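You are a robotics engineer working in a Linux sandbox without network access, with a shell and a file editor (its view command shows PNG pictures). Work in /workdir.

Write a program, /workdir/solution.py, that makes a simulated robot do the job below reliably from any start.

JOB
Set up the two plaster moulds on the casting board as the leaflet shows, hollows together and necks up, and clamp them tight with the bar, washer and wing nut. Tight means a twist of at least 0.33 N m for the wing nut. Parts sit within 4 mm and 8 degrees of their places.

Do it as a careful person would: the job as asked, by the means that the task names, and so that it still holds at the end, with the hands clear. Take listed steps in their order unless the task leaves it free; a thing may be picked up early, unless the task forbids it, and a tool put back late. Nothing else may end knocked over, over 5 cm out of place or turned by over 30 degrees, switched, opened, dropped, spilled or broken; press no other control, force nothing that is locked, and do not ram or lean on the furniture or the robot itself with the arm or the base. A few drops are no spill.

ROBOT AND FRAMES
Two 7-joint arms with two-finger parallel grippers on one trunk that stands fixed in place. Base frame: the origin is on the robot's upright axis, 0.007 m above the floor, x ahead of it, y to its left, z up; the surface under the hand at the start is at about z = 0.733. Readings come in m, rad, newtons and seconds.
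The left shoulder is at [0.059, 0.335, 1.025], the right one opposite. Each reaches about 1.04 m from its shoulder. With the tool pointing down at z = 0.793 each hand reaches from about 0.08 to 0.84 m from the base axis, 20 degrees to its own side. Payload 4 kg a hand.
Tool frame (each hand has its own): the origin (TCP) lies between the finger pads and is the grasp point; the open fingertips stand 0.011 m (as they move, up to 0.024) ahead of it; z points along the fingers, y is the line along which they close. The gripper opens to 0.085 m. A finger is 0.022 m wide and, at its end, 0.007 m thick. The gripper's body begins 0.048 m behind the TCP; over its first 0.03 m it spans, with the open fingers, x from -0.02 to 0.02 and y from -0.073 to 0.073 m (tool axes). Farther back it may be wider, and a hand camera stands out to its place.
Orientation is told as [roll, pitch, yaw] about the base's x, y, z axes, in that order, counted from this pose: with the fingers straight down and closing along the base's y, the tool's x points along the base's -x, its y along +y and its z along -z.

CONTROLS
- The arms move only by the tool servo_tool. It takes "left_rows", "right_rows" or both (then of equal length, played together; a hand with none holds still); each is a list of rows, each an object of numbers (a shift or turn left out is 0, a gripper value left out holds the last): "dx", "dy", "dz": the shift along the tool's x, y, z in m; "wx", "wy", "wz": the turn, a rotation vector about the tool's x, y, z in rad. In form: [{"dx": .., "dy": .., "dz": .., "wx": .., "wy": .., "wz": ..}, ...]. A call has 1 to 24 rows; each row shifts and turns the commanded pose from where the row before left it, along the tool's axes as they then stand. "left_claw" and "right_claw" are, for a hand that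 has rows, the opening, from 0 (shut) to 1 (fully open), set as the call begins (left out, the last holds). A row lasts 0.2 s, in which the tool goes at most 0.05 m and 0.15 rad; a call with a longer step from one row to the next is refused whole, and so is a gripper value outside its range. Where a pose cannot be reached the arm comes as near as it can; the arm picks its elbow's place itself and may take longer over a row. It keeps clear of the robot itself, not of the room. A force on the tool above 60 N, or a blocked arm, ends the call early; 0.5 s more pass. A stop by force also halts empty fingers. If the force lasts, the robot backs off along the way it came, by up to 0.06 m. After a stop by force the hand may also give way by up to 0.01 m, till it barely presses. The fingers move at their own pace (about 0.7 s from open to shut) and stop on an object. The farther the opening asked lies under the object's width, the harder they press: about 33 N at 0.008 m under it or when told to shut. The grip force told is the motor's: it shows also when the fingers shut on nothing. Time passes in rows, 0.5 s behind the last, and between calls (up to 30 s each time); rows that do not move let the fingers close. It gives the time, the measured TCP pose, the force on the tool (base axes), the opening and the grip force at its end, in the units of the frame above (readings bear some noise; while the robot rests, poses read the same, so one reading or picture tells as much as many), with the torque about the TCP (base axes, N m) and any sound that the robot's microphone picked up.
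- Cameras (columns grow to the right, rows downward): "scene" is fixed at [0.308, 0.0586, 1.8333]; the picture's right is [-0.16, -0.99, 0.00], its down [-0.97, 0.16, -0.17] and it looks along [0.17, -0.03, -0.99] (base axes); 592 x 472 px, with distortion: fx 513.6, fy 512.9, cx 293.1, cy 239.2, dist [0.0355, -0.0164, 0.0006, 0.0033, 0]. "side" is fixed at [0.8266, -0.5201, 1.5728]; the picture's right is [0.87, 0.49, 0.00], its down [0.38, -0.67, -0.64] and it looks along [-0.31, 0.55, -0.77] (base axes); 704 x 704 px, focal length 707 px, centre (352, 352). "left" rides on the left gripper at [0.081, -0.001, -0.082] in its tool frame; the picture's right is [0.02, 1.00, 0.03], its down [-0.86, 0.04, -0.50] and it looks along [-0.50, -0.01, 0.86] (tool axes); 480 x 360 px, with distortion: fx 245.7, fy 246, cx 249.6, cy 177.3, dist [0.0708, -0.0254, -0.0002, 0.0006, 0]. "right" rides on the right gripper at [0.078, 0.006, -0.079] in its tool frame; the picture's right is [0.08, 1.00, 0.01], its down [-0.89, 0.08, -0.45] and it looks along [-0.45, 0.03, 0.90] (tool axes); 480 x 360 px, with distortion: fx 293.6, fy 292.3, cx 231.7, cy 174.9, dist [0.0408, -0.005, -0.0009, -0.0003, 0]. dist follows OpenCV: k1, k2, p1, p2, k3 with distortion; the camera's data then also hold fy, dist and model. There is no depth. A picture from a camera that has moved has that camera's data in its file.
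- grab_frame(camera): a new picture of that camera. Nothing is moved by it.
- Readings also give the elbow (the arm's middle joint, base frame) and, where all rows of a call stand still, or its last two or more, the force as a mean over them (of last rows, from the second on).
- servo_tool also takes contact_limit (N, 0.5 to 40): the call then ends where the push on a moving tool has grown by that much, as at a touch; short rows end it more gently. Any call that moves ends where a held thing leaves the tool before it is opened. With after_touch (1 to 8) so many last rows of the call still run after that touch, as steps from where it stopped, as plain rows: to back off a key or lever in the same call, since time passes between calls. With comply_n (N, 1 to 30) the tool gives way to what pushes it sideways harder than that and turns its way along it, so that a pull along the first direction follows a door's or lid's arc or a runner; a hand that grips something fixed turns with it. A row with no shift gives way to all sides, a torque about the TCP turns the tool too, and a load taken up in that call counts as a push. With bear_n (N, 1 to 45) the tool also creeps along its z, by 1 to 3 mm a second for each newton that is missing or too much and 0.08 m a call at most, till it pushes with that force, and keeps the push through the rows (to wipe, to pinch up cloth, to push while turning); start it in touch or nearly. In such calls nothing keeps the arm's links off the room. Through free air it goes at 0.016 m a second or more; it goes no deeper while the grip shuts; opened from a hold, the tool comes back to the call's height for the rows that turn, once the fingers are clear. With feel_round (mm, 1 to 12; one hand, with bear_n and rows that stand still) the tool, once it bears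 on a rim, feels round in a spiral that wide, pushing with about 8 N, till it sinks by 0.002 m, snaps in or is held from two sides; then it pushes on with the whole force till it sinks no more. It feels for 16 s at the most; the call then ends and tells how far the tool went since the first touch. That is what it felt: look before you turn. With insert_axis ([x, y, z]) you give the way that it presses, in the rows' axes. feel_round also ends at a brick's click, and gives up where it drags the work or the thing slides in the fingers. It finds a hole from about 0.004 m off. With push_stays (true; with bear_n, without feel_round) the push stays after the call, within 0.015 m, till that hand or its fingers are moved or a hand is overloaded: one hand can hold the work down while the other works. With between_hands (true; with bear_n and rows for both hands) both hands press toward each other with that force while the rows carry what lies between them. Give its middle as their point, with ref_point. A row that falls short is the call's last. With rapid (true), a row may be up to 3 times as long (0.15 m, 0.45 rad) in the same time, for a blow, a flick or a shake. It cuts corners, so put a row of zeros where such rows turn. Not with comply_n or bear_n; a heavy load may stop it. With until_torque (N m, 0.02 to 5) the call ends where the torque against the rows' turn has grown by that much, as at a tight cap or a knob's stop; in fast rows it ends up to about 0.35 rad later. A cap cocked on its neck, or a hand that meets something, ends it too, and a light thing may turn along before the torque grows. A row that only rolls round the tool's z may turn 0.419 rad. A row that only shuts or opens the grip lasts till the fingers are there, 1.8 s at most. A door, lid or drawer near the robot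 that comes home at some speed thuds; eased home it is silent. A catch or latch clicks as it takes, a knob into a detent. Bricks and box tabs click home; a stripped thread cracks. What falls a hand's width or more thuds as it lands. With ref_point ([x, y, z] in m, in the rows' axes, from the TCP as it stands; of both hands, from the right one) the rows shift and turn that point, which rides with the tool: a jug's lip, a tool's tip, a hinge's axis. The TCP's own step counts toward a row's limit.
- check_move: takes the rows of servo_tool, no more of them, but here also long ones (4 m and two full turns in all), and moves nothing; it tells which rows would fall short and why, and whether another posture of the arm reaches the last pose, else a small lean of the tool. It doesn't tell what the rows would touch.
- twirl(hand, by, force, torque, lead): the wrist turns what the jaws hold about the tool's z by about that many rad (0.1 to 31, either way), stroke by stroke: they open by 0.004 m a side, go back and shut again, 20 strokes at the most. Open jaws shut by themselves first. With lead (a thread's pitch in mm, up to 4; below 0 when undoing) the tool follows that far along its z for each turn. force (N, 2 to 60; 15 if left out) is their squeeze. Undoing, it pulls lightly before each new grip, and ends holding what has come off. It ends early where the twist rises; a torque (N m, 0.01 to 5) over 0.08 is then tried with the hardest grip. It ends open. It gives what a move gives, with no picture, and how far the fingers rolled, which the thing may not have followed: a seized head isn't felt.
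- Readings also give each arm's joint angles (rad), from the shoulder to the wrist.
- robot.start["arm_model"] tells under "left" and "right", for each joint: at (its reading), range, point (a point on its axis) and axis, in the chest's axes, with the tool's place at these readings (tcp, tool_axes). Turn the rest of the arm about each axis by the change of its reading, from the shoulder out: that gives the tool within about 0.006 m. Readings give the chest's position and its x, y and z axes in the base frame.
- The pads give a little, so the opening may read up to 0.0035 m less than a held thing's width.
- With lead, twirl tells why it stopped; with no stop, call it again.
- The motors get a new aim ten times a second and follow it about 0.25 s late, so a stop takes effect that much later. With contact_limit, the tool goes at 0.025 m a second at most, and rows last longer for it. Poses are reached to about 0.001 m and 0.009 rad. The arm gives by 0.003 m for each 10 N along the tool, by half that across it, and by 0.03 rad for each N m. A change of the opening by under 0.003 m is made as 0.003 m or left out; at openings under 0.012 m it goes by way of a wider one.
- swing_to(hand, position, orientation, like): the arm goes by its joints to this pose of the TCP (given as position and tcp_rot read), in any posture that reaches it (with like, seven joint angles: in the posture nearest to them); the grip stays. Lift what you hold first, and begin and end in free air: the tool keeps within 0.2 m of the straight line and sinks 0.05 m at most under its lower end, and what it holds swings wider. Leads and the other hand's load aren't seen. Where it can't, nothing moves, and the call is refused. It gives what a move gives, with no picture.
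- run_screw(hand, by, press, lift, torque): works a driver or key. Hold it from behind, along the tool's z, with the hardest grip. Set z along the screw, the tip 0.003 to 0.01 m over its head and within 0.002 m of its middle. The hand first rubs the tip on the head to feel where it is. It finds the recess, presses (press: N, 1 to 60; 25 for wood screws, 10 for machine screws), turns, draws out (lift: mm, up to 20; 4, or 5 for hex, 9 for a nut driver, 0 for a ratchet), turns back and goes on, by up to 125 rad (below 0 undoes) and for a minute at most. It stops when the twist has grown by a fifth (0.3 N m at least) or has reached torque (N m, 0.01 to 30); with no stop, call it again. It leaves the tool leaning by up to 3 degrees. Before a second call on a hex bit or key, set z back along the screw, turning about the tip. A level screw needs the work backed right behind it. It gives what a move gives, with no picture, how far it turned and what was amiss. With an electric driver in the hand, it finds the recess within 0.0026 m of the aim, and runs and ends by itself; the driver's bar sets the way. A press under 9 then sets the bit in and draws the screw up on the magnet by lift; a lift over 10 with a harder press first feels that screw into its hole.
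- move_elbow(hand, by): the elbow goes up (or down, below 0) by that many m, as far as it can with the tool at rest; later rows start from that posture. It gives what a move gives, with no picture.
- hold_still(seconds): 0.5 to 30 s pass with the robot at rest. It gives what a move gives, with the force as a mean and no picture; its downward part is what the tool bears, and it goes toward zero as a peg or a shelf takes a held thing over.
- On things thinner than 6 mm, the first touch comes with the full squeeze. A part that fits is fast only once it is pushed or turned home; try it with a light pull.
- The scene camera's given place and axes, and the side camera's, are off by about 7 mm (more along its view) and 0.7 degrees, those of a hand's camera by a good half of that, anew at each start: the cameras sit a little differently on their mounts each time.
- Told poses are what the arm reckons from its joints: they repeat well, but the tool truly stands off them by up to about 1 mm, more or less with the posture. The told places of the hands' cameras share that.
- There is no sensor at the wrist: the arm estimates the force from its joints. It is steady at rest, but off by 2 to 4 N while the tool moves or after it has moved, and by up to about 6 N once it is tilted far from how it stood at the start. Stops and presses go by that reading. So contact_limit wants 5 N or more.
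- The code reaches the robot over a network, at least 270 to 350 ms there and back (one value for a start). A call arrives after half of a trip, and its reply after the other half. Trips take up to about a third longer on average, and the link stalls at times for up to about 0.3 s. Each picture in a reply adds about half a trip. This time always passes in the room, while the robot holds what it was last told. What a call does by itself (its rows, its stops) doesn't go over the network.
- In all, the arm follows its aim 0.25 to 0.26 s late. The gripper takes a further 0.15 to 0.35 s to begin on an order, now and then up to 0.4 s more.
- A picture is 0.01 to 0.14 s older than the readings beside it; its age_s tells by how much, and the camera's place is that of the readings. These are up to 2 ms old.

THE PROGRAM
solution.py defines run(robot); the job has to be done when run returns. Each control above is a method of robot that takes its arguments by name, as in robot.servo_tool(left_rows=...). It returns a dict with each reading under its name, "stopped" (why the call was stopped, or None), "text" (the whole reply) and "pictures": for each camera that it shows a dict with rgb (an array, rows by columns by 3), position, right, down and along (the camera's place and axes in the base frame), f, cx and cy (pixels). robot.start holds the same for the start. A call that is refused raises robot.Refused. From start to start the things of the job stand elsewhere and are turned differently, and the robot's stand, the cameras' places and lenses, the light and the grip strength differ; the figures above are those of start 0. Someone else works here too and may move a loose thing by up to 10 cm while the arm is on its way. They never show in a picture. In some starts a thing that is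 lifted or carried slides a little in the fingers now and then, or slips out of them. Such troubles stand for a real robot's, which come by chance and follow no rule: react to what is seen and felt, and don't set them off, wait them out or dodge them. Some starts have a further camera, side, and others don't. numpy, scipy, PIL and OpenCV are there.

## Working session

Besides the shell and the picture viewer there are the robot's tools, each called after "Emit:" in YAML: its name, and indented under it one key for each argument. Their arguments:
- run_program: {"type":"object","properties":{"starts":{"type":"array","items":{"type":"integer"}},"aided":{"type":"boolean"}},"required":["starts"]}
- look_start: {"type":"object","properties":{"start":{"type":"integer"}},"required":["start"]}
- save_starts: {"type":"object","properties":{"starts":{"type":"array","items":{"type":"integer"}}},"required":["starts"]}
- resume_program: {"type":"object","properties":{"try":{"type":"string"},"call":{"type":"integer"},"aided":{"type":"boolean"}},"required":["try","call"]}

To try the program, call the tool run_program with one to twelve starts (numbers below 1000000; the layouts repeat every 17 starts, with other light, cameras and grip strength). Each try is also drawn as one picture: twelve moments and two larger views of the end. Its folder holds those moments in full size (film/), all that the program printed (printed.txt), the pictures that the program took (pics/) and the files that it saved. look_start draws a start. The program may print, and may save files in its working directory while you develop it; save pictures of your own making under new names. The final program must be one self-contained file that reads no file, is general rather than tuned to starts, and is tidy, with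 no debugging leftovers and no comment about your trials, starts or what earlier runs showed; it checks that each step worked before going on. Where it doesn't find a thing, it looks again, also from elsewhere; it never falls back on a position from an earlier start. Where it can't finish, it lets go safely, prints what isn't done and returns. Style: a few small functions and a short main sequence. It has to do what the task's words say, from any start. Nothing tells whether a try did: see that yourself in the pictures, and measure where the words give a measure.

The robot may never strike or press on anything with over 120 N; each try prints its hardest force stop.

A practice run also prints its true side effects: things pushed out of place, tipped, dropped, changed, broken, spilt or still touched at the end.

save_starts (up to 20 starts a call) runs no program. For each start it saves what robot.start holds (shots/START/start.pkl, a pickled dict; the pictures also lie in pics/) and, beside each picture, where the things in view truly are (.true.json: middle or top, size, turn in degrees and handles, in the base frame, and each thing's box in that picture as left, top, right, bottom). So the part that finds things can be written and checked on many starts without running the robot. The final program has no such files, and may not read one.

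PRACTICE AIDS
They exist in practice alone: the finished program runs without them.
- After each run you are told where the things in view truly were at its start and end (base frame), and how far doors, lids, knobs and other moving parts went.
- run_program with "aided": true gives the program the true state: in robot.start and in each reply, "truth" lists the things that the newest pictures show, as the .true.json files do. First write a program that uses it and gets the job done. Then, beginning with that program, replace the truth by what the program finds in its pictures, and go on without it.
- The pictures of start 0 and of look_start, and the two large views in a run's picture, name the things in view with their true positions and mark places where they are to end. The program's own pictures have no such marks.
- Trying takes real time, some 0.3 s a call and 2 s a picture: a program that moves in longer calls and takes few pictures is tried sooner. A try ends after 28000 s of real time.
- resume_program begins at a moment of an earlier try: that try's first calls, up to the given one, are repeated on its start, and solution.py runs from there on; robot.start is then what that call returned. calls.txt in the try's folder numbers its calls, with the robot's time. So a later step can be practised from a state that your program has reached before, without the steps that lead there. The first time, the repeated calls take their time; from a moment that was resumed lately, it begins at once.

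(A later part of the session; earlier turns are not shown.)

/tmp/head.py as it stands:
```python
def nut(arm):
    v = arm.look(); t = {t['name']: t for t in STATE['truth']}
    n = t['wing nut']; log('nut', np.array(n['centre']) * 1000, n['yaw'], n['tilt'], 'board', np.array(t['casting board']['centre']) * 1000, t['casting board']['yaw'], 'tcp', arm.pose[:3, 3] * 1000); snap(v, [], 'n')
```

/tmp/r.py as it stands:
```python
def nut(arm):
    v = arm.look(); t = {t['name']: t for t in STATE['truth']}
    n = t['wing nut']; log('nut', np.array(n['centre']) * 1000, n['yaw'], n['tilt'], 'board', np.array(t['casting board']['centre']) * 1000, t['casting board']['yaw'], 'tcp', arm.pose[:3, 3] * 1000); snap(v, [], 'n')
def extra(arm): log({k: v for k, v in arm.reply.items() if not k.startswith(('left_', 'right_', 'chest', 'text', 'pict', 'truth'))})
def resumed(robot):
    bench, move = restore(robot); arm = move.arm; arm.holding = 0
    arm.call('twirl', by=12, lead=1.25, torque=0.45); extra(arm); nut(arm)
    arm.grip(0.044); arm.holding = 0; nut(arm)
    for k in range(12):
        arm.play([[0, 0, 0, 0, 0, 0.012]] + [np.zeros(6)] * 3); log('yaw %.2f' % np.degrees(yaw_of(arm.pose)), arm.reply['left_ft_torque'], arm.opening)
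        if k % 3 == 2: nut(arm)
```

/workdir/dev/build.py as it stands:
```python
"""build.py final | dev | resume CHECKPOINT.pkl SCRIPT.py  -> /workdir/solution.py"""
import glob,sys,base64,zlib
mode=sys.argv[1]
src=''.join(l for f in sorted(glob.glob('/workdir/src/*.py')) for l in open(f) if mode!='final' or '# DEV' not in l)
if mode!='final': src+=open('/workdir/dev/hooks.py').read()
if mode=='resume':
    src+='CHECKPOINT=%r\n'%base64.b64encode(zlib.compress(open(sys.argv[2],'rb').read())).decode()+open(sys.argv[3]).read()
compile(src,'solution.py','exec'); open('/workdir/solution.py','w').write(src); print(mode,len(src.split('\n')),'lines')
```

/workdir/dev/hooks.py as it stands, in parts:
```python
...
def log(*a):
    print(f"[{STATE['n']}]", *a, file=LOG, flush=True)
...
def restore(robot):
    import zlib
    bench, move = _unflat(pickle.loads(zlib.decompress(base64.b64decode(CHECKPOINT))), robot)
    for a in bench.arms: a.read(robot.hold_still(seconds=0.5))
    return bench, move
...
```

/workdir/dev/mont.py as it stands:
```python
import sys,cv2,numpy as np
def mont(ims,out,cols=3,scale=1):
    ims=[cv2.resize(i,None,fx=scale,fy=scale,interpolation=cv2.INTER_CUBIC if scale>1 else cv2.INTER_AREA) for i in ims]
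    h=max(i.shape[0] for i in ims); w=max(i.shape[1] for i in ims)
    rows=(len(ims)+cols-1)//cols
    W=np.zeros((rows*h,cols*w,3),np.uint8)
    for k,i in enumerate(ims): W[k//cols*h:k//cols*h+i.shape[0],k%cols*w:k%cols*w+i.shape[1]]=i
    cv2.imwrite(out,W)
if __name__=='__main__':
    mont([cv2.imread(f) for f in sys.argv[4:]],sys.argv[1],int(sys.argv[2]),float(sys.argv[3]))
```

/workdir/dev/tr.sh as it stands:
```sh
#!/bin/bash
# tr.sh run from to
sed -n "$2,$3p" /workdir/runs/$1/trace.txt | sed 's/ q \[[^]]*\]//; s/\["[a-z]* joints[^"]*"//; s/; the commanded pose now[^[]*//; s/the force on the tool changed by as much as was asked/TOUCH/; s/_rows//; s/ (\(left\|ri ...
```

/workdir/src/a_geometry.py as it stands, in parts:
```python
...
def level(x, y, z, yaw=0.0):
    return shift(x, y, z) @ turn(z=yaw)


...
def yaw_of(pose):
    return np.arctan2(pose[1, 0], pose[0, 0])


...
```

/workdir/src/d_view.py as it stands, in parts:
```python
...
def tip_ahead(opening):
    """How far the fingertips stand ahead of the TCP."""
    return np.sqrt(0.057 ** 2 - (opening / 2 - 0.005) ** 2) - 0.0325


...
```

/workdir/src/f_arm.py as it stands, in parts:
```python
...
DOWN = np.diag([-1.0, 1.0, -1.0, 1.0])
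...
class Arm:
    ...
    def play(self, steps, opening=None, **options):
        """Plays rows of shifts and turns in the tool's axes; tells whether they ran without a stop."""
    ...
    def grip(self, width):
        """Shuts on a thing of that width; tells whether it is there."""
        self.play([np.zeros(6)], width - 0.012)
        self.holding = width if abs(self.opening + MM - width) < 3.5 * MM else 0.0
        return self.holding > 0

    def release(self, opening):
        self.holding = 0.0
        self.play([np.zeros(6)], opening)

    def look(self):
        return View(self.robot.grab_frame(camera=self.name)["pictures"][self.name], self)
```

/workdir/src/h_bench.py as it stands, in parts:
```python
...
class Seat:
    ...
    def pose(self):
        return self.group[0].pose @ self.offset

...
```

Emit:
resume_program:
  try: "011_start3"
  call: 354
  aided: true

```text
start 3: the program ran to its end; ended at 975 s after 22 calls; force stops 0; side effects: none; picture: runs/012_start3/film.png
truly, at the start (base frame, m): casting board middle [0.529, -0.079, 0.822], turned -91.0 degrees; mould foot middle [0.553, 0.176, 0.75], turned -4.0 degrees; mould collar middle [0.404, 0.391, 0.754], turned 165.0 degrees; mould half middle [0.695, -0.049, 0.778], turned 180.0 degrees; mould half middle [0.612, 0.284, 0.778], turned -49.0 degrees; mould foot middle [0.402, -0.341, 0.75], turned 93.0 degrees; mould collar middle [0.385, -0.172, 0.754], turned -35.0 degrees; mould half middle [0.426, 0.094, 0.778], turned -129.0 degrees; mould half middle [0.64, -0.186, 0.778], turned -129.0 degrees; clamp bar middle [0.355, 0.092, 0.744], turned -82.0 degrees; thrust washer middle [0.697, 0.05, 0.741], turned 40.0 degrees; wing nut middle [0.563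, -0.369, 0.744], turned 153.0 degrees; leaflet middle [0.843, -0.069, 0.87], turned -92.0 degrees
truly, at the end (base frame, m): casting board middle [0.529, -0.08, 0.822], turned -91.0 degrees; mould foot middle [0.528, -0.144, 0.769], turned -91.0 degrees; mould collar middle [0.532, -0.015, 0.863], turned 89.0 degrees; mould half middle [0.531, -0.033, 0.814], turned -91.0 degrees; mould half middle [0.532, 0.004, 0.814], turned 89.0 degrees; mould foot middle [0.531, -0.015, 0.769], turned 89.0 degrees; mould collar middle [0.529, -0.143, 0.862], turned -91.0 degrees; mould half middle [0.529, -0.125, 0.814], turned 89.0 degrees; mould half middle [0.528, -0.162, 0.813], turned -91.0 degrees; clamp bar middle [0.529, -0.08, 0.878], turned -91.0 degrees; thrust washer middle [0.529, -0.08, 0.889], turned 128.0 degrees; wing nut middle [0.529, -0.08, 0.905], turned -9.0 degrees; leaflet middle [0.843, -0.069, 0.87], turned -92.0 degrees
```

```bash
cd /workdir && cut -c1-400 runs/012_start3/log.txt | head -40; dev/tr.sh 012_start3 3 6 700 | grep -v look
```

```text
[3] {'stopped': 'the grip shut on nothing', 't': 950.7, 'fingers rolled': 3.805, 'strokes': 3}
[4] nut [529. -80. 905.] -9.0 0 board [529. -80. 822.] -91.0 tcp [529.1 -79.8 921.5]
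[6] nut [529. -80. 905.] -9.0 0 board [529. -80. 822.] -91.0 tcp [529.1 -79.8 921.5]
[7] yaw -35.10 [0.23, -0.36, 0.03] 0.0324
[8] yaw -35.90 [0.12, -0.32, 0.01] 0.0324
[9] yaw -36.70 [-0.02, -0.09, 0.16] 0.0324
[10] nut [529. -80. 905.] -9.0 0 board [529. -80. 822.] -91.0 tcp [529.1 -79.8 921.5]
[11] yaw -37.16 [0.0, -0.03, 0.08] 0.0324
[12] yaw -38.14 [-0.12, -0.05, 0.09] 0.0324
[13] yaw -38.59 [-0.18, 0.04, 0.0] 0.0324
[14] nut [529. -80. 905.] -9.0 0 board [529. -80. 822.] -91.0 tcp [529.2 -79.8 921.5]
[15] yaw -39.63 [-0.23, -0.07, -0.01] 0.0324
[16] yaw -40.08 [-0.13, -0.1, -0.07] 0.0324
[17] yaw -40.89 [-0.2, -0.23, -0.05] 0.0324
[18] nut [529. -80. 905.] -9.0 0 board [529. -80. 822.] -91.0 tcp [529.1 -79.8 921.5]
[19] yaw -41.40 [-0.16, -0.3, 0.0] 0.0324
[20] yaw -42.32 [-0.2, -0.23, -0.14] 0.0324
[21] yaw -42.72 [-0.27, -0.25, -0.11] 0.0324
[22] nut [529. -80. 905.] -9.0 0 board [529. -80. 822.] -91.0 tcp [529.1 -79.8 921.5]
[22] END cpu 1
3 twirl {hand: left, by: 12, lead: 1.25, torque: 0.45} -> t951 [529.1 -79.8 921.5] F [-1.8, -1.3, 0.4] T [0.13, -0.15, -0.01] o 0.0156 g 57.6 the grip shut on nothing [fingers rolled: 3.805, strokes: 3, stopped: the grip shut on nothing]
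5 servo {left: (1, [0.0, 0.0, 0.0, 0.0, 0.0, 0.0]), left_claw: 0.37} -> t953 [529.1 -79.8 921.5] F [-1.7, -1.6, 0.0] T [0.14, -0.17, -0.09] o 0.0324 g 0.1  ]
```

```bash
cd /workdir && cat /tmp/head.py - > /tmp/r.py <<'E'
def resumed(robot):
    bench, move = restore(robot); arm = move.arm; arm.holding = 0
    log(arm.joints, [l for l in arm.reply['text'].split('\n') if 'allow' in l])
    if arm.joints[6] > 0: arm.play([[0, 0, 0, 0, 0, -np.pi / 8]] * 8)
    arm.grip(0.044); arm.holding = 0; nut(arm)
    for k in range(36):
        arm.play([[0, 0, 0, 0, 0, 0.06]] * 2 + [np.zeros(6)] * 2)
        r = arm.reply
        v = arm.look(); t = {t['name']: t for t in STATE['truth']}
        log('yaw %.1f' % np.degrees(yaw_of(arm.pose)), r['left_ft_torque'], r['left_wrist_force'], arm.opening, 'nut', t['wing nut']['yaw'], 'board', t['casting board']['yaw'], r['stopped'] or '', {k: v for k, v in arm.reply.items() if not k.startswith(('left_', 'right_', 'chest', 'text', 'pict', 't', 'stopped', 'left j'))} or '')
        if abs(t['casting board']['yaw'] + 91) > 12 or arm.opening < 0.035: break
E
python3 dev/build.py resume runs/009_start3/cp041.pkl /tmp/r.py
```

```text
resume 1406 lines
```

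Emit:
resume_program:
  try: "011_start3"
  call: 354
  aided: true

```text
start 3: the program ran to its end; ended at 985 s after 77 calls; force stops 0; side effects: cm nut is still touched; picture: runs/013_start3/film.png
truly, at the start (base frame, m): casting board middle [0.529, -0.079, 0.822], turned -91.0 degrees; mould foot middle [0.553, 0.176, 0.75], turned -4.0 degrees; mould collar middle [0.404, 0.391, 0.754], turned 165.0 degrees; mould half middle [0.695, -0.049, 0.778], turned 180.0 degrees; mould half middle [0.612, 0.284, 0.778], turned -49.0 degrees; mould foot middle [0.402, -0.341, 0.75], turned 93.0 degrees; mould collar middle [0.385, -0.172, 0.754], turned -35.0 degrees; mould half middle [0.426, 0.094, 0.778], turned -129.0 degrees; mould half middle [0.64, -0.186, 0.778], turned -129.0 degrees; clamp bar middle [0.355, 0.092, 0.744], turned -82.0 degrees; thrust washer middle [0.697, 0.05, 0.741], turned 40.0 degrees; wing nut middle [0.563, -0.369, 0.744], turned 153.0 degrees; leaflet middle [0.843, -0.069, 0.87], turned -92.0 degrees
truly, at the end (base frame, m): casting board middle [0.528, -0.079, 0.822], turned -91.0 degrees; mould foot middle [0.527, -0.143, 0.769], turned -91.0 degrees; mould collar middle [0.532, -0.015, 0.863], turned 88.0 degrees; mould half middle [0.531, -0.033, 0.814], turned -92.0 degrees; mould half middle [0.532, 0.004, 0.814], turned 88.0 degrees; mould foot middle [0.531, -0.014, 0.769], turned 89.0 degrees; mould collar middle [0.528, -0.143, 0.863], turned -91.0 degrees; mould half middle [0.528, -0.124, 0.814], turned 89.0 degrees; mould half middle [0.528, -0.161, 0.814], turned -91.0 degrees; clamp bar middle [0.529, -0.08, 0.878], turned -91.0 degrees; thrust washer middle [0.529, -0.08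, 0.889], turned 128.0 degrees; wing nut middle [0.528, -0.079, 0.905], turned 20.0 degrees; leaflet middle [0.843, -0.069, 0.87], turned -92.0 degrees
```

```bash
cd /workdir && cut -c1-200 runs/013_start3/log.txt | head -40
```

```text
[2] [0.442, 0.948, -0.73, 0.932, 0.567, 1.424, 2.81] []
[5] nut [529. -79. 905.] -129.0 0 board [529. -79. 822.] -91.0 tcp [528.6 -78.9 925.1]
[7] yaw -45.3 [0.06, -0.24, 0.16] [-1.4, 0.5, 1.7] 0.0441 nut -135.0 board -91.0  
[9] yaw -52.3 [-0.38, -0.3, 0.06] [-2.1, 1.8, 0.2] 0.0441 nut -142.0 board -91.0  
[11] yaw -59.2 [-0.24, 0.09, 0.13] [0.7, 1.2, -0.5] 0.0441 nut -149.0 board -91.0  
[13] yaw -65.9 [-0.28, -0.18, 0.04] [-0.5, 3.4, -1.4] 0.0441 nut -156.0 board -91.0  
[15] yaw -73.0 [-0.25, 0.09, 0.23] [1.0, 2.2, 0.4] 0.0441 nut -163.0 board -91.0  
[17] yaw -79.9 [-0.08, 0.16, 0.17] [1.1, 3.3, 0.2] 0.0441 nut -170.0 board -91.0  
[19] yaw -86.6 [-0.14, 0.05, 0.12] [0.0, 3.3, 0.7] 0.0441 nut -177.0 board -91.0  
[21] yaw -93.8 [-0.16, -0.17, 0.12] [-1.5, 0.5, 0.6] 0.0441 nut 176.0 board -91.0  
[23] yaw -100.7 [-0.07, -0.19, 0.09] [1.3, -1.3, 1.0] 0.0441 nut 169.0 board -91.0  
[25] yaw -107.3 [-0.33, -0.01, -0.05] [2.4, 0.7, -1.2] 0.0441 nut 163.0 board -91.0  
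[27] yaw -114.5 [-0.3, -0.41, 0.05] [0.4, 0.8, 0.8] 0.0441 nut 155.0 board -91.0  
[29] yaw -120.9 [-0.18, -0.04, 0.26] [3.5, -0.1, 0.1] 0.0441 nut 149.0 board -91.0  
[31] yaw -128.1 [-0.22, -0.13, 0.21] [1.5, -1.1, 0.0] 0.0441 nut 142.0 board -91.0  
[33] yaw -135.0 [-0.12, -0.3, 0.11] [0.9, -1.0, 0.7] 0.0441 nut 135.0 board -91.0  
[35] yaw -141.5 [-0.01, -0.13, 0.0] [1.5, -1.3, -1.2] 0.0441 nut 128.0 board -91.0  
[37] yaw -148.5 [-0.1, 0.17, 0.1] [3.5, -0.9, -0.3] 0.0441 nut 121.0 board -91.0  
[39] yaw -155.4 [-0.29, -0.11, -0.04] [2.4, 0.7, 0.3] 0.0444 nut 114.0 board -91.0  
[41] yaw -162.3 [-0.07, -0.39, -0.01] [-0.5, -0.6, -0.9] 0.0444 nut 107.0 board -91.0  
[43] yaw -169.2 [-0.43, -0.12, 0.01] [1.4, 1.9, -0.1] 0.0444 nut 101.0 board -91.0  
[45] yaw -175.9 [-0.02, -0.1, 0.05] [1.7, -0.2, -0.3] 0.0444 nut 94.0 board -91.0  
[47] yaw 176.8 [-0.28, -0.21, 0.1] [-0.1, 1.2, -0.2] 0.0444 nut 86.0 board -91.0  
[49] yaw 170.3 [-0.21, -0.23, -0.02] [-1.2, 0.9, 0.4] 0.0444 nut 80.0 board -91.0  
[51] yaw 163.4 [-0.04, -0.12, 0.19] [1.0, -0.8, 0.7] 0.0444 nut 73.0 board -91.0  
[53] yaw 156.5 [-0.15, 0.0, 0.09] [0.6, 0.5, 0.8] 0.0444 nut 66.0 board -91.0  
[55] yaw 149.4 [-0.27, -0.02, 0.08] [-0.6, 1.4, 0.4] 0.0444 nut 59.0 board -91.0  
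[57] yaw 142.7 [-0.41, 0.03, 0.19] [-0.8, 1.4, 0.0] 0.0444 nut 52.0 board -91.0  
[59] yaw 135.7 [-0.25, -0.31, 0.14] [1.1, 0.9, 0.7] 0.0444 nut 45.0 board -91.0  
[61] yaw 128.8 [0.11, -0.23, 0.07] [-0.5, -1.3, 0.9] 0.0444 nut 38.0 board -91.0  
[63] yaw 121.9 [-0.17, 0.16, 0.33] [0.9, 1.2, -0.1] 0.0444 nut 31.0 board -91.0  
[65] yaw 115.2 [-0.23, -0.16, 0.2] [-1.2, 1.5, 1.0] 0.0444 nut 25.0 board -91.0  
[67] yaw 110.0 [-0.06, -0.13, 0.19] [-1.0, -1.1, 0.1] 0.0444 nut 20.0 board -91.0  
[69] yaw 110.0 [-0.05, -0.38, -0.05] [-1.6, -0.1, 0.0] 0.0444 nut 20.0 board -91.0  {'left hand out of reach, approached as far as the arm can': 'row 1 (row 1: joint 7 at its end (1 is at the shoulder
[71] yaw 110.0 [-0.25, 0.25, 0.14] [0.0, 0.8, 0.4] 0.0444 nut 20.0 board -91.0  {'left hand out of reach, approached as far as the arm can': 'row 1 (row 1: joint 7 at its end (1 is at the shoulder); s
[73] yaw 110.0 [-0.06, -0.16, 0.05] [-0.6, 0.3, -0.3] 0.0444 nut 20.0 board -91.0  {'left hand out of reach, approached as far as the arm can': 'row 1 (row 1: joint 7 at its end (1 is at the shoulder)
[75] yaw 110.0 [-0.13, -0.06, -0.04] [-0.7, 0.4, 0.2] 0.0444 nut 20.0 board -91.0  {'left hand out of reach, approached as far as the arm can': 'row 1 (row 1: joint 7 at its end (1 is at the shoulder)
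[77] yaw 110.0 [-0.12, -0.2, -0.01] [-0.5, 1.1, -0.5] 0.0444 nut 20.0 board -91.0  {'left hand out of reach, approached as far as the arm can': 'row 1 (row 1: joint 7 at its end (1 is at the shoulder)
[77] END cpu 1
```

```bash
cd /workdir && cat /tmp/head.py - > /tmp/r.py <<'E'
def resumed(robot):
    bench, move = restore(robot); arm = move.arm; arm.holding = 0
    arm.release(0.056)
    arm.play([[0, 0, 0, 0, 0, -np.pi / 8]] * 8)
    arm.grip(0.044); arm.holding = 0; nut(arm)
    for k in range(36):
        arm.play([[0, 0, 0, 0, 0, 0.035]] + [np.zeros(6)] * 2)
        r = arm.reply
        v = arm.look(); t = {t['name']: t for t in STATE['truth']}
        log('yaw %.1f' % np.degrees(yaw_of(arm.pose)), r['left_ft_torque'], r['left_wrist_force'], arm.opening, r['left_grasp_force'], 'nut', t['wing nut']['yaw'], 'board', t['casting board']['yaw'], r['stopped'] or '', {k: v for k, v in arm.reply.items() if not k.startswith(('left_', 'right_', 'chest', 'text', 'pict', 't', 'stopped', 'left j'))} or '')
        if abs(t['casting board']['yaw'] + 91) > 12 or arm.opening < 0.035: break
    nut(arm)
E
python3 dev/build.py resume runs/009_start3/cp041.pkl /tmp/r.py
```

```text
resume 1407 lines
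```

Emit:
resume_program:
  try: "013_start3"
  call: 421
  aided: true

```text
start 3: the program ran to its end; ended at 1056 s after 79 calls; force stops 0; side effects: cm nut is still touched; picture: runs/014_start3/film.png
truly, at the start (base frame, m): casting board middle [0.529, -0.079, 0.822], turned -91.0 degrees; mould foot middle [0.553, 0.176, 0.75], turned -4.0 degrees; mould collar middle [0.404, 0.391, 0.754], turned 165.0 degrees; mould half middle [0.695, -0.049, 0.778], turned 180.0 degrees; mould half middle [0.612, 0.284, 0.778], turned -49.0 degrees; mould foot middle [0.402, -0.341, 0.75], turned 93.0 degrees; mould collar middle [0.385, -0.172, 0.754], turned -35.0 degrees; mould half middle [0.426, 0.094, 0.778], turned -129.0 degrees; mould half middle [0.64, -0.186, 0.778], turned -129.0 degrees; clamp bar middle [0.355, 0.092, 0.744], turned -82.0 degrees; thrust washer middle [0.697, 0.05, 0.741], turned 40.0 degrees; wing nut middle [0.563, -0.369, 0.744], turned 153.0 degrees; leaflet middle [0.843, -0.069, 0.87], turned -92.0 degrees
truly, at the end (base frame, m): casting board middle [0.527, -0.079, 0.822], turned -97.0 degrees; mould foot middle [0.521, -0.143, 0.769], turned -97.0 degrees; mould collar middle [0.536, -0.016, 0.863], turned 83.0 degrees; mould half middle [0.534, -0.033, 0.814], turned -97.0 degrees; mould half middle [0.538, 0.003, 0.814], turned 83.0 degrees; mould foot middle [0.535, -0.015, 0.769], turned 83.0 degrees; mould collar middle [0.522, -0.143, 0.862], turned -97.0 degrees; mould half middle [0.523, -0.124, 0.813], turned 83.0 degrees; mould half middle [0.519, -0.161, 0.813], turned -97.0 degrees; clamp bar middle [0.528, -0.08, 0.878], turned -96.0 degrees; thrust washer middle [0.528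, -0.08, 0.889], turned 123.0 degrees; wing nut middle [0.527, -0.079, 0.905], turned -27.0 degrees; leaflet middle [0.843, -0.069, 0.87], turned -92.0 degrees
```

```bash
cd /workdir && cut -c1-200 runs/014_start3/log.txt | head -40
```

```text
[6] nut [528. -79. 905.] 20.0 0 board [528. -79. 822.] -91.0 tcp [528.4 -79.1 924.6]
[8] yaw -71.8 [-0.65, -0.39, 0.19] [-0.8, 4.1, 0.0] 0.0444 57.7 nut 18.0 board -91.0  
[10] yaw -73.7 [-0.41, -0.22, 0.25] [-0.6, 1.5, -1.2] 0.0444 58.0 nut 16.0 board -91.0  
[12] yaw -75.7 [-0.47, 0.11, 0.29] [-0.4, 2.1, -0.8] 0.0441 57.6 nut 14.0 board -91.0  
[14] yaw -77.5 [-0.52, -0.06, 0.33] [-0.2, 2.4, -1.0] 0.0441 57.5 nut 12.0 board -91.0  
[16] yaw -79.4 [-0.32, -0.29, 0.35] [-1.7, 1.2, -0.9] 0.0441 57.6 nut 10.0 board -91.0  
[18] yaw -81.7 [-0.27, 0.0, 0.57] [-1.2, 0.5, -1.0] 0.0441 58.1 nut 8.0 board -91.0  
[20] yaw -83.6 [-0.08, 0.05, 0.59] [-1.2, 0.3, -0.2] 0.0441 58.1 nut 6.0 board -91.0  
[22] yaw -85.4 [-0.2, -0.24, 0.54] [-1.6, 0.5, 0.7] 0.0441 58.0 nut 5.0 board -91.0  
[24] yaw -87.5 [-0.17, -0.1, 0.41] [-1.1, 0.8, 0.7] 0.0441 57.8 nut 3.0 board -91.0  
[26] yaw -89.6 [0.2, 0.03, 0.41] [-0.2, -1.5, -0.3] 0.0441 57.5 nut 1.0 board -91.0  
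[28] yaw -91.3 [-0.08, -0.14, 0.47] [0.2, -1.0, 1.7] 0.0444 58.0 nut -1.0 board -91.0  
[30] yaw -93.4 [-0.24, 0.13, 0.47] [0.7, 0.1, 1.1] 0.0444 57.9 nut -3.0 board -91.0  
[32] yaw -95.5 [-0.27, -0.2, 0.29] [-1.7, 1.9, 2.2] 0.0444 57.9 nut -5.0 board -91.0  
[34] yaw -97.4 [-0.32, -0.66, 0.4] [-2.9, 1.8, 2.4] 0.0444 58.0 nut -7.0 board -91.0  
[36] yaw -99.6 [-0.22, -0.39, 0.32] [-1.9, 1.9, 2.1] 0.0444 57.9 nut -9.0 board -92.0  
[38] yaw -101.5 [-0.12, -0.55, 0.43] [-2.5, 0.5, 1.5] 0.0444 57.6 nut -10.0 board -92.0  
[40] yaw -103.6 [0.1, 0.31, 0.45] [-0.7, 0.2, 2.0] 0.0444 58.1 nut -12.0 board -92.0  
[42] yaw -105.3 [-0.04, -0.08, 0.5] [-1.1, 1.0, 1.9] 0.0444 57.9 nut -13.0 board -92.0  
[44] yaw -107.3 [0.21, 0.45, 0.42] [0.5, -0.5, 1.3] 0.0444 58.0 nut -15.0 board -92.0  
[46] yaw -109.3 [-0.32, 0.03, 0.53] [0.2, 1.5, 0.4] 0.0444 58.1 nut -17.0 board -92.0  
[48] yaw -111.6 [0.05, 0.36, 0.49] [-0.2, 0.9, 0.9] 0.0444 58.0 nut -18.0 board -92.0  
[50] yaw -113.5 [-0.18, 0.22, 0.47] [-0.7, 1.6, -1.4] 0.0444 57.9 nut -20.0 board -92.0  
[52] yaw -115.5 [-0.46, -0.28, 0.44] [-1.6, 3.1, -2.7] 0.0444 57.9 nut -21.0 board -93.0  
[54] yaw -117.6 [-0.22, 0.36, 0.35] [0.3, 0.8, -6.7] 0.0444 58.2 nut -23.0 board -94.0  
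[56] yaw -119.7 [-0.22, -0.05, 0.64] [1.3, 0.7, -4.2] 0.0444 57.6 nut -25.0 board -95.0  
[58] yaw -121.5 [-0.33, -0.04, 0.32] [-0.4, 1.7, -6.2] 0.0444 57.5 nut -26.0 board -96.0  
[60] yaw -123.6 [-0.01, 0.21, 0.46] [-1.5, 0.7, -0.9] 0.0444 58.0 nut -27.0 board -96.0  
[62] yaw -125.5 [0.02, -0.15, 0.49] [-0.6, 0.5, -2.3] 0.0444 58.4 nut -27.0 board -97.0  
[64] yaw -128.0 [0.18, 0.07, 0.47] [-2.5, 1.3, -1.4] 0.0441 56.9 nut -27.0 board -97.0  
[66] yaw -130.1 [0.11, -0.03, 0.43] [-3.6, 1.7, -1.6] 0.0441 57.7 nut -27.0 board -97.0  
[68] yaw -132.2 [0.13, 0.37, 0.19] [-2.3, 0.9, -0.2] 0.0435 57.4 nut -27.0 board -97.0  
[70] yaw -134.6 [-0.09, -0.1, 0.05] [-4.6, 0.6, 0.3] 0.0432 53.4 nut -27.0 board -97.0  
[72] yaw -136.3 [-0.03, -0.15, -0.07] [-4.7, 0.4, -0.9] 0.0429 51.4 nut -27.0 board -97.0  
[74] yaw -138.6 [0.02, 0.1, -0.07] [-2.1, 0.2, -2.7] 0.0423 49.1 nut -27.0 board -97.0  
[76] yaw -140.9 [0.04, 0.09, -0.2] [-2.7, 0.7, -1.4] 0.0417 46.0 nut -27.0 board -97.0  
[78] yaw -143.0 [-0.07, -0.19, -0.28] [-3.8, 1.6, -0.6] 0.0408 52.5 nut -27.0 board -97.0  
[79] nut [527. -79. 905.] -27.0 0 board [527. -79. 822.] -97.0 tcp [527.9 -78.9 923.9]
[79] END cpu 1
```

```bash
cd /workdir && cat /tmp/head.py - > /tmp/r.py <<'E'
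def resumed(robot):
    bench, move = restore(robot); arm = move.arm; arm.holding = 0
    arm.release(0.06)
    arm.play([[0, 0, 0, 0, 0, -np.pi / 8]] * 12)
    z = 0.8934 + 0.005 + tip_ahead(0.016)
    arm.move(level(*arm.pose[:2, 3], z, yaw_of(arm.pose @ DOWN)) @ DOWN)
    arm.grip(0.017); arm.holding = 0; nut(arm)
    for k in range(30):
        arm.play([[0, 0, 0, 0, 0, 0.012]] * 6 + [np.zeros(6)] * 2, bear_n=25, push_stays=True)
        r = arm.reply
        v = arm.look(); t = {t['name']: t for t in STATE['truth']}
        log('yaw %.1f z %.1f' % (np.degrees(yaw_of(arm.pose)), arm.pose[2, 3] * 1000), r['left_ft_torque'], r['left_wrist_force'], arm.opening, r['left_grasp_force'], 'nut', t['wing nut']['yaw'], 'board', t['casting board']['yaw'], r['stopped'] or '', {k: v for k, v in arm.reply.items() if not k.startswith(('left_', 'right_', 'chest', 'text', 'pict', 't', 'stopped', 'left j'))} or '')
        if abs(t['casting board']['yaw'] + 91) > 12: break
    nut(arm)
E
python3 dev/build.py resume runs/009_start3/cp041.pkl /tmp/r.py
```

```text
resume 1409 lines
```

Emit:
resume_program:
  try: "013_start3"
  call: 421
  aided: true

```text
start 3: the program ran to its end; ended at 1077 s after 68 calls; force stops 0; side effects: cm nut is still touched; picture: runs/015_start3/film.png
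truly, at the start (base frame, m): casting board middle [0.529, -0.079, 0.822], turned -91.0 degrees; mould foot middle [0.553, 0.176, 0.75], turned -4.0 degrees; mould collar middle [0.404, 0.391, 0.754], turned 165.0 degrees; mould half middle [0.695, -0.049, 0.778], turned 180.0 degrees; mould half middle [0.612, 0.284, 0.778], turned -49.0 degrees; mould foot middle [0.402, -0.341, 0.75], turned 93.0 degrees; mould collar middle [0.385, -0.172, 0.754], turned -35.0 degrees; mould half middle [0.426, 0.094, 0.778], turned -129.0 degrees; mould half middle [0.64, -0.186, 0.778], turned -129.0 degrees; clamp bar middle [0.355, 0.092, 0.744], turned -82.0 degrees; thrust washer middle [0.697, 0.05, 0.741], turned 40.0 degrees; wing nut middle [0.563, -0.369, 0.744], turned 153.0 degrees; leaflet middle [0.843, -0.069, 0.87], turned -92.0 degrees
truly, at the end (base frame, m): casting board middle [0.529, -0.079, 0.822], turned -92.0 degrees; mould foot middle [0.528, -0.143, 0.769], turned -92.0 degrees; mould collar middle [0.533, -0.015, 0.863], turned 88.0 degrees; mould half middle [0.532, -0.033, 0.814], turned -92.0 degrees; mould half middle [0.533, 0.004, 0.814], turned 88.0 degrees; mould foot middle [0.532, -0.015, 0.769], turned 88.0 degrees; mould collar middle [0.529, -0.143, 0.862], turned -92.0 degrees; mould half middle [0.529, -0.124, 0.813], turned 88.0 degrees; mould half middle [0.528, -0.161, 0.813], turned -92.0 degrees; clamp bar middle [0.53, -0.08, 0.877], turned -92.0 degrees; thrust washer middle [0.53, -0.08, 0.889], turned 127.0 degrees; wing nut middle [0.529, -0.079, 0.904], turned -71.0 degrees; leaflet middle [0.843, -0.069, 0.87], turned -92.0 degrees
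```

```bash
cd /workdir && cut -c1-200 runs/015_start3/log.txt | head -40;  python3 dev/mont.py /tmp/m.jpg 2 0.7 runs/015_start3/o*.jpg
```

```text
[7] nut [528. -79. 905.] 20.0 0 board [528. -79. 822.] -91.0 tcp [528.1 -79.4 923. ]
[9] yaw 16.2 z 922.9 [-0.4, -0.01, 0.3] [-6.9, 4.5, 25.1] 0.0165 57.7 nut 20.0 board -91.0  
[11] yaw 11.8 z 922.8 [-0.32, -0.15, 0.24] [-4.5, 3.6, 24.2] 0.0165 57.5 nut 19.0 board -91.0  
[13] yaw 7.6 z 922.7 [-0.13, 0.13, 0.13] [-3.5, 3.3, 24.3] 0.0159 57.6 nut 19.0 board -91.0  
[15] yaw 3.6 z 922.4 [-0.23, 0.08, 0.03] [-5.5, 4.4, 24.4] 0.0159 57.5 nut 20.0 board -91.0  
[17] yaw -0.5 z 922.2 [-0.39, 0.02, 0.06] [-2.1, 3.6, 23.1] 0.0156 57.6 nut 20.0 board -91.0  
[19] yaw -4.3 z 922.0 [-0.35, 0.21, 0.44] [-2.0, 2.9, 25.0] 0.0153 57.7 nut 19.0 board -91.0  
[21] yaw -8.4 z 922.0 [-0.21, 0.26, 0.33] [-1.0, 2.5, 25.3] 0.0156 57.4 nut 15.0 board -91.0  
[23] yaw -12.5 z 921.9 [-0.1, -0.1, 0.36] [-3.6, 1.3, 23.5] 0.0156 58.0 nut 11.0 board -91.0  
[25] yaw -16.7 z 922.0 [-0.23, -0.19, 0.29] [-3.3, 3.0, 22.7] 0.0156 57.8 nut 7.0 board -91.0  
[27] yaw -20.8 z 921.9 [-0.27, 0.22, 0.44] [-2.9, 2.6, 26.3] 0.0156 57.1 nut 3.0 board -91.0  
[29] yaw -24.8 z 921.9 [-0.02, 0.16, 0.4] [-1.2, -0.9, 25.8] 0.0156 57.8 nut -1.0 board -91.0  
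[31] yaw -28.9 z 921.9 [-0.07, -0.08, 0.49] [-2.3, -1.3, 24.0] 0.0156 57.8 nut -4.0 board -91.0  
[33] yaw -33.0 z 921.8 [0.02, -0.02, 0.44] [-3.0, -0.9, 25.7] 0.0156 57.8 nut -8.0 board -91.0  
[35] yaw -37.0 z 921.7 [-0.3, 0.08, 0.59] [-3.2, 0.8, 23.7] 0.0156 58.0 nut -12.0 board -92.0  
[37] yaw -41.0 z 921.7 [-0.21, 0.16, 0.56] [-3.2, 1.6, 24.8] 0.0159 58.3 nut -15.0 board -92.0  
[39] yaw -45.1 z 921.6 [-0.48, 0.06, 0.71] [-3.0, 3.1, 25.2] 0.0159 57.7 nut -19.0 board -92.0  
[41] yaw -49.1 z 921.5 [-0.09, -0.14, 0.73] [-5.8, 1.6, 24.3] 0.0159 57.9 nut -23.0 board -92.0  
[43] yaw -53.3 z 921.2 [0.06, -0.2, 0.78] [-7.6, 1.2, 25.1] 0.0165 57.1 nut -26.0 board -92.0  
[45] yaw -57.2 z 921.1 [-0.2, 0.05, 0.77] [-5.7, 2.5, 24.8] 0.0165 57.6 nut -30.0 board -92.0  
[47] yaw -61.4 z 921.1 [-0.27, -0.01, 0.74] [-5.5, 1.2, 24.1] 0.0165 58.0 nut -34.0 board -92.0  
[49] yaw -65.2 z 921.0 [0.05, 0.13, 0.75] [-5.3, 1.4, 24.1] 0.0165 57.6 nut -37.0 board -92.0  
[51] yaw -69.4 z 920.9 [-0.14, -0.01, 1.07] [-5.6, 1.4, 24.2] 0.0165 57.9 nut -41.0 board -92.0  
[53] yaw -73.5 z 920.8 [-0.31, -0.01, 1.15] [-5.4, 1.5, 24.1] 0.0168 57.5 nut -44.0 board -92.0  
[55] yaw -77.4 z 920.7 [-0.26, 0.04, 1.15] [-5.5, 0.9, 24.1] 0.0168 57.7 nut -48.0 board -92.0  
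[57] yaw -81.5 z 920.6 [-0.23, 0.24, 1.21] [-5.9, 1.4, 26.1] 0.0168 57.8 nut -52.0 board -92.0  
[59] yaw -85.5 z 920.5 [-0.5, 0.22, 1.27] [-5.1, 3.3, 25.0] 0.0168 58.1 nut -55.0 board -92.0  
[61] yaw -89.7 z 920.4 [-0.4, 0.18, 1.13] [-5.3, 4.8, 24.6] 0.0168 57.5 nut -60.0 board -92.0  
[63] yaw -93.4 z 920.3 [-0.39, 0.11, 1.37] [-6.0, 4.2, 25.3] 0.0168 57.8 nut -63.0 board -92.0  
[65] yaw -97.5 z 920.2 [-0.48, 0.19, 1.48] [-5.7, 4.6, 24.0] 0.0171 57.4 nut -67.0 board -92.0  
[67] yaw -101.4 z 920.1 [-0.22, 0.2, 1.43] [-5.8, 4.3, 24.0] 0.0171 58.2 nut -70.0 board -92.0  
[68] nut [529. -79. 904.] -71.0 0 board [529. -79. 822.] -92.0 tcp [529.1 -79.4 920.1]
[68] END cpu 1
```

View /tmp/m.jpg

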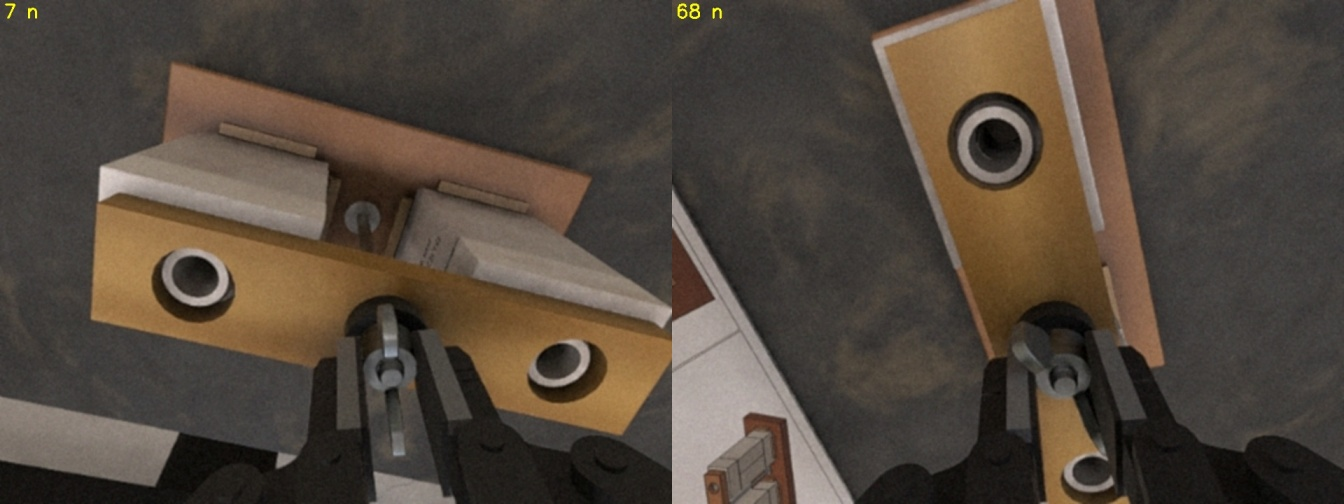

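```bash
cd /workdir && tail -1 runs/015_start3/calls.txt; cat /tmp/head.py - > /tmp/r.py <<'E'
def resumed(robot):
    bench, move = restore(robot); arm = move.arm; arm.holding = 0
    for k in range(12):
        arm.play([[0, 0, 0, 0, 0, 0.03]] * 6 + [np.zeros(6)] * 2, bear_n=40, push_stays=True)
        r = arm.reply
        v = arm.look(); t = {t['name']: t for t in STATE['truth']}
        log('yaw %.1f z %.1f' % (np.degrees(yaw_of(arm.pose)), arm.pose[2, 3] * 1000), r['left_ft_torque'], r['left_wrist_force'], arm.opening, r['left_grasp_force'], 'nut', t['wing nut']['yaw'], 'board', t['casting board']['yaw'], r['stopped'] or '', {k: v for k, v in arm.reply.items() if not k.startswith(('left_', 'right_', 'chest', 'text', 'pict', 't', 'stopped', 'left j'))} or '')
        if abs(t['casting board']['yaw'] + 91) > 12: break
E
sed -i 's/    for a in bench.arms: a.read/    for a in bench.arms: a.holding = a.holding * (abs(robot.start[a.name + "_opening"] - a.holding) < .005 if a.name + "_opening" in robot.start else 0); a.read/' dev/hooks.py
python3 dev/build.py resume runs/009_start3/cp041.pkl /tmp/r.py
```

```text
489 1076.8 s grab_frame
resume 1403 lines
```

Emit:
resume_program:
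  try: "015_start3"
  call: 489
  aided: true

```text
start 3: the program ran to its end; ended at 1103 s after 18 calls; force stops 0; side effects: cm washer is still touched; cm nut is still touched; picture: runs/016_start3/film.png
truly, at the start (base frame, m): casting board middle [0.529, -0.079, 0.822], turned -91.0 degrees; mould foot middle [0.553, 0.176, 0.75], turned -4.0 degrees; mould collar middle [0.404, 0.391, 0.754], turned 165.0 degrees; mould half middle [0.695, -0.049, 0.778], turned 180.0 degrees; mould half middle [0.612, 0.284, 0.778], turned -49.0 degrees; mould foot middle [0.402, -0.341, 0.75], turned 93.0 degrees; mould collar middle [0.385, -0.172, 0.754], turned -35.0 degrees; mould half middle [0.426, 0.094, 0.778], turned -129.0 degrees; mould half middle [0.64, -0.186, 0.778], turned -129.0 degrees; clamp bar middle [0.355, 0.092, 0.744], turned -82.0 degrees; thrust washer middle [0.697, 0.05, 0.741], turned 40.0 degrees; wing nut middle [0.563, -0.369, 0.744], turned 153.0 degrees; leaflet middle [0.843, -0.069, 0.87], turned -92.0 degrees
truly, at the end (base frame, m): casting board middle [0.535, -0.08, 0.822], turned -114.0 degrees; mould foot middle [0.509, -0.139, 0.769], turned -114.0 degrees; mould collar middle [0.562, -0.022, 0.862], turned 66.0 degrees; mould half middle [0.554, -0.038, 0.813], turned -114.0 degrees; mould half middle [0.57, -0.004, 0.813], turned 66.0 degrees; mould foot middle [0.562, -0.021, 0.769], turned 66.0 degrees; mould collar middle [0.51, -0.139, 0.862], turned -114.0 degrees; mould half middle [0.517, -0.121, 0.813], turned 66.0 degrees; mould half middle [0.502, -0.155, 0.813], turned -114.0 degrees; clamp bar middle [0.535, -0.081, 0.877], turned -114.0 degrees; thrust washer middle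 [0.534, -0.08, 0.888], turned 98.0 degrees; wing nut middle [0.535, -0.08, 0.904], turned -138.0 degrees; leaflet middle [0.843, -0.069, 0.87], turned -92.0 degrees
```

```bash
cd /workdir && cut -c1-200 runs/016_start3/log.txt | head -40
```

```text
[4] yaw -113.9 z 917.4 [0.06, 0.22, 0.5] [-9.8, 6.4, 39.5] 0.0171 58.0 nut -83.0 board -92.0  
[6] yaw -123.4 z 917.3 [0.23, 0.35, 1.02] [-9.3, 5.4, 40.9] 0.0171 58.0 nut -92.0 board -92.0  
[8] yaw -134.3 z 917.3 [0.29, 0.47, 0.56] [-8.5, 4.4, 39.5] 0.0171 57.6 nut -104.0 board -92.0  
[10] yaw -141.3 z 917.0 [0.49, 0.4, 2.32] [-10.9, 3.8, 39.9] 0.0195 57.7 nut -105.0 board -92.0  
[12] yaw -151.6 z 917.0 [0.25, 0.25, 2.24] [-9.8, 4.1, 40.1] 0.0189 57.4 nut -117.0 board -92.0  
[14] yaw -160.7 z 916.6 [0.39, 0.33, 3.13] [-7.4, 0.2, 40.1] 0.0237 57.4 nut -118.0 board -94.0  
[16] yaw -170.5 z 916.4 [0.54, 0.15, 3.36] [-5.9, 0.6, 40.2] 0.0249 57.2 nut -126.0 board -102.0  
[18] yaw 178.5 z 916.6 [0.55, 0.18, 2.97] [-4.5, -0.8, 39.9] 0.024 57.5 nut -138.0 board -114.0  
[18] END cpu 1
```

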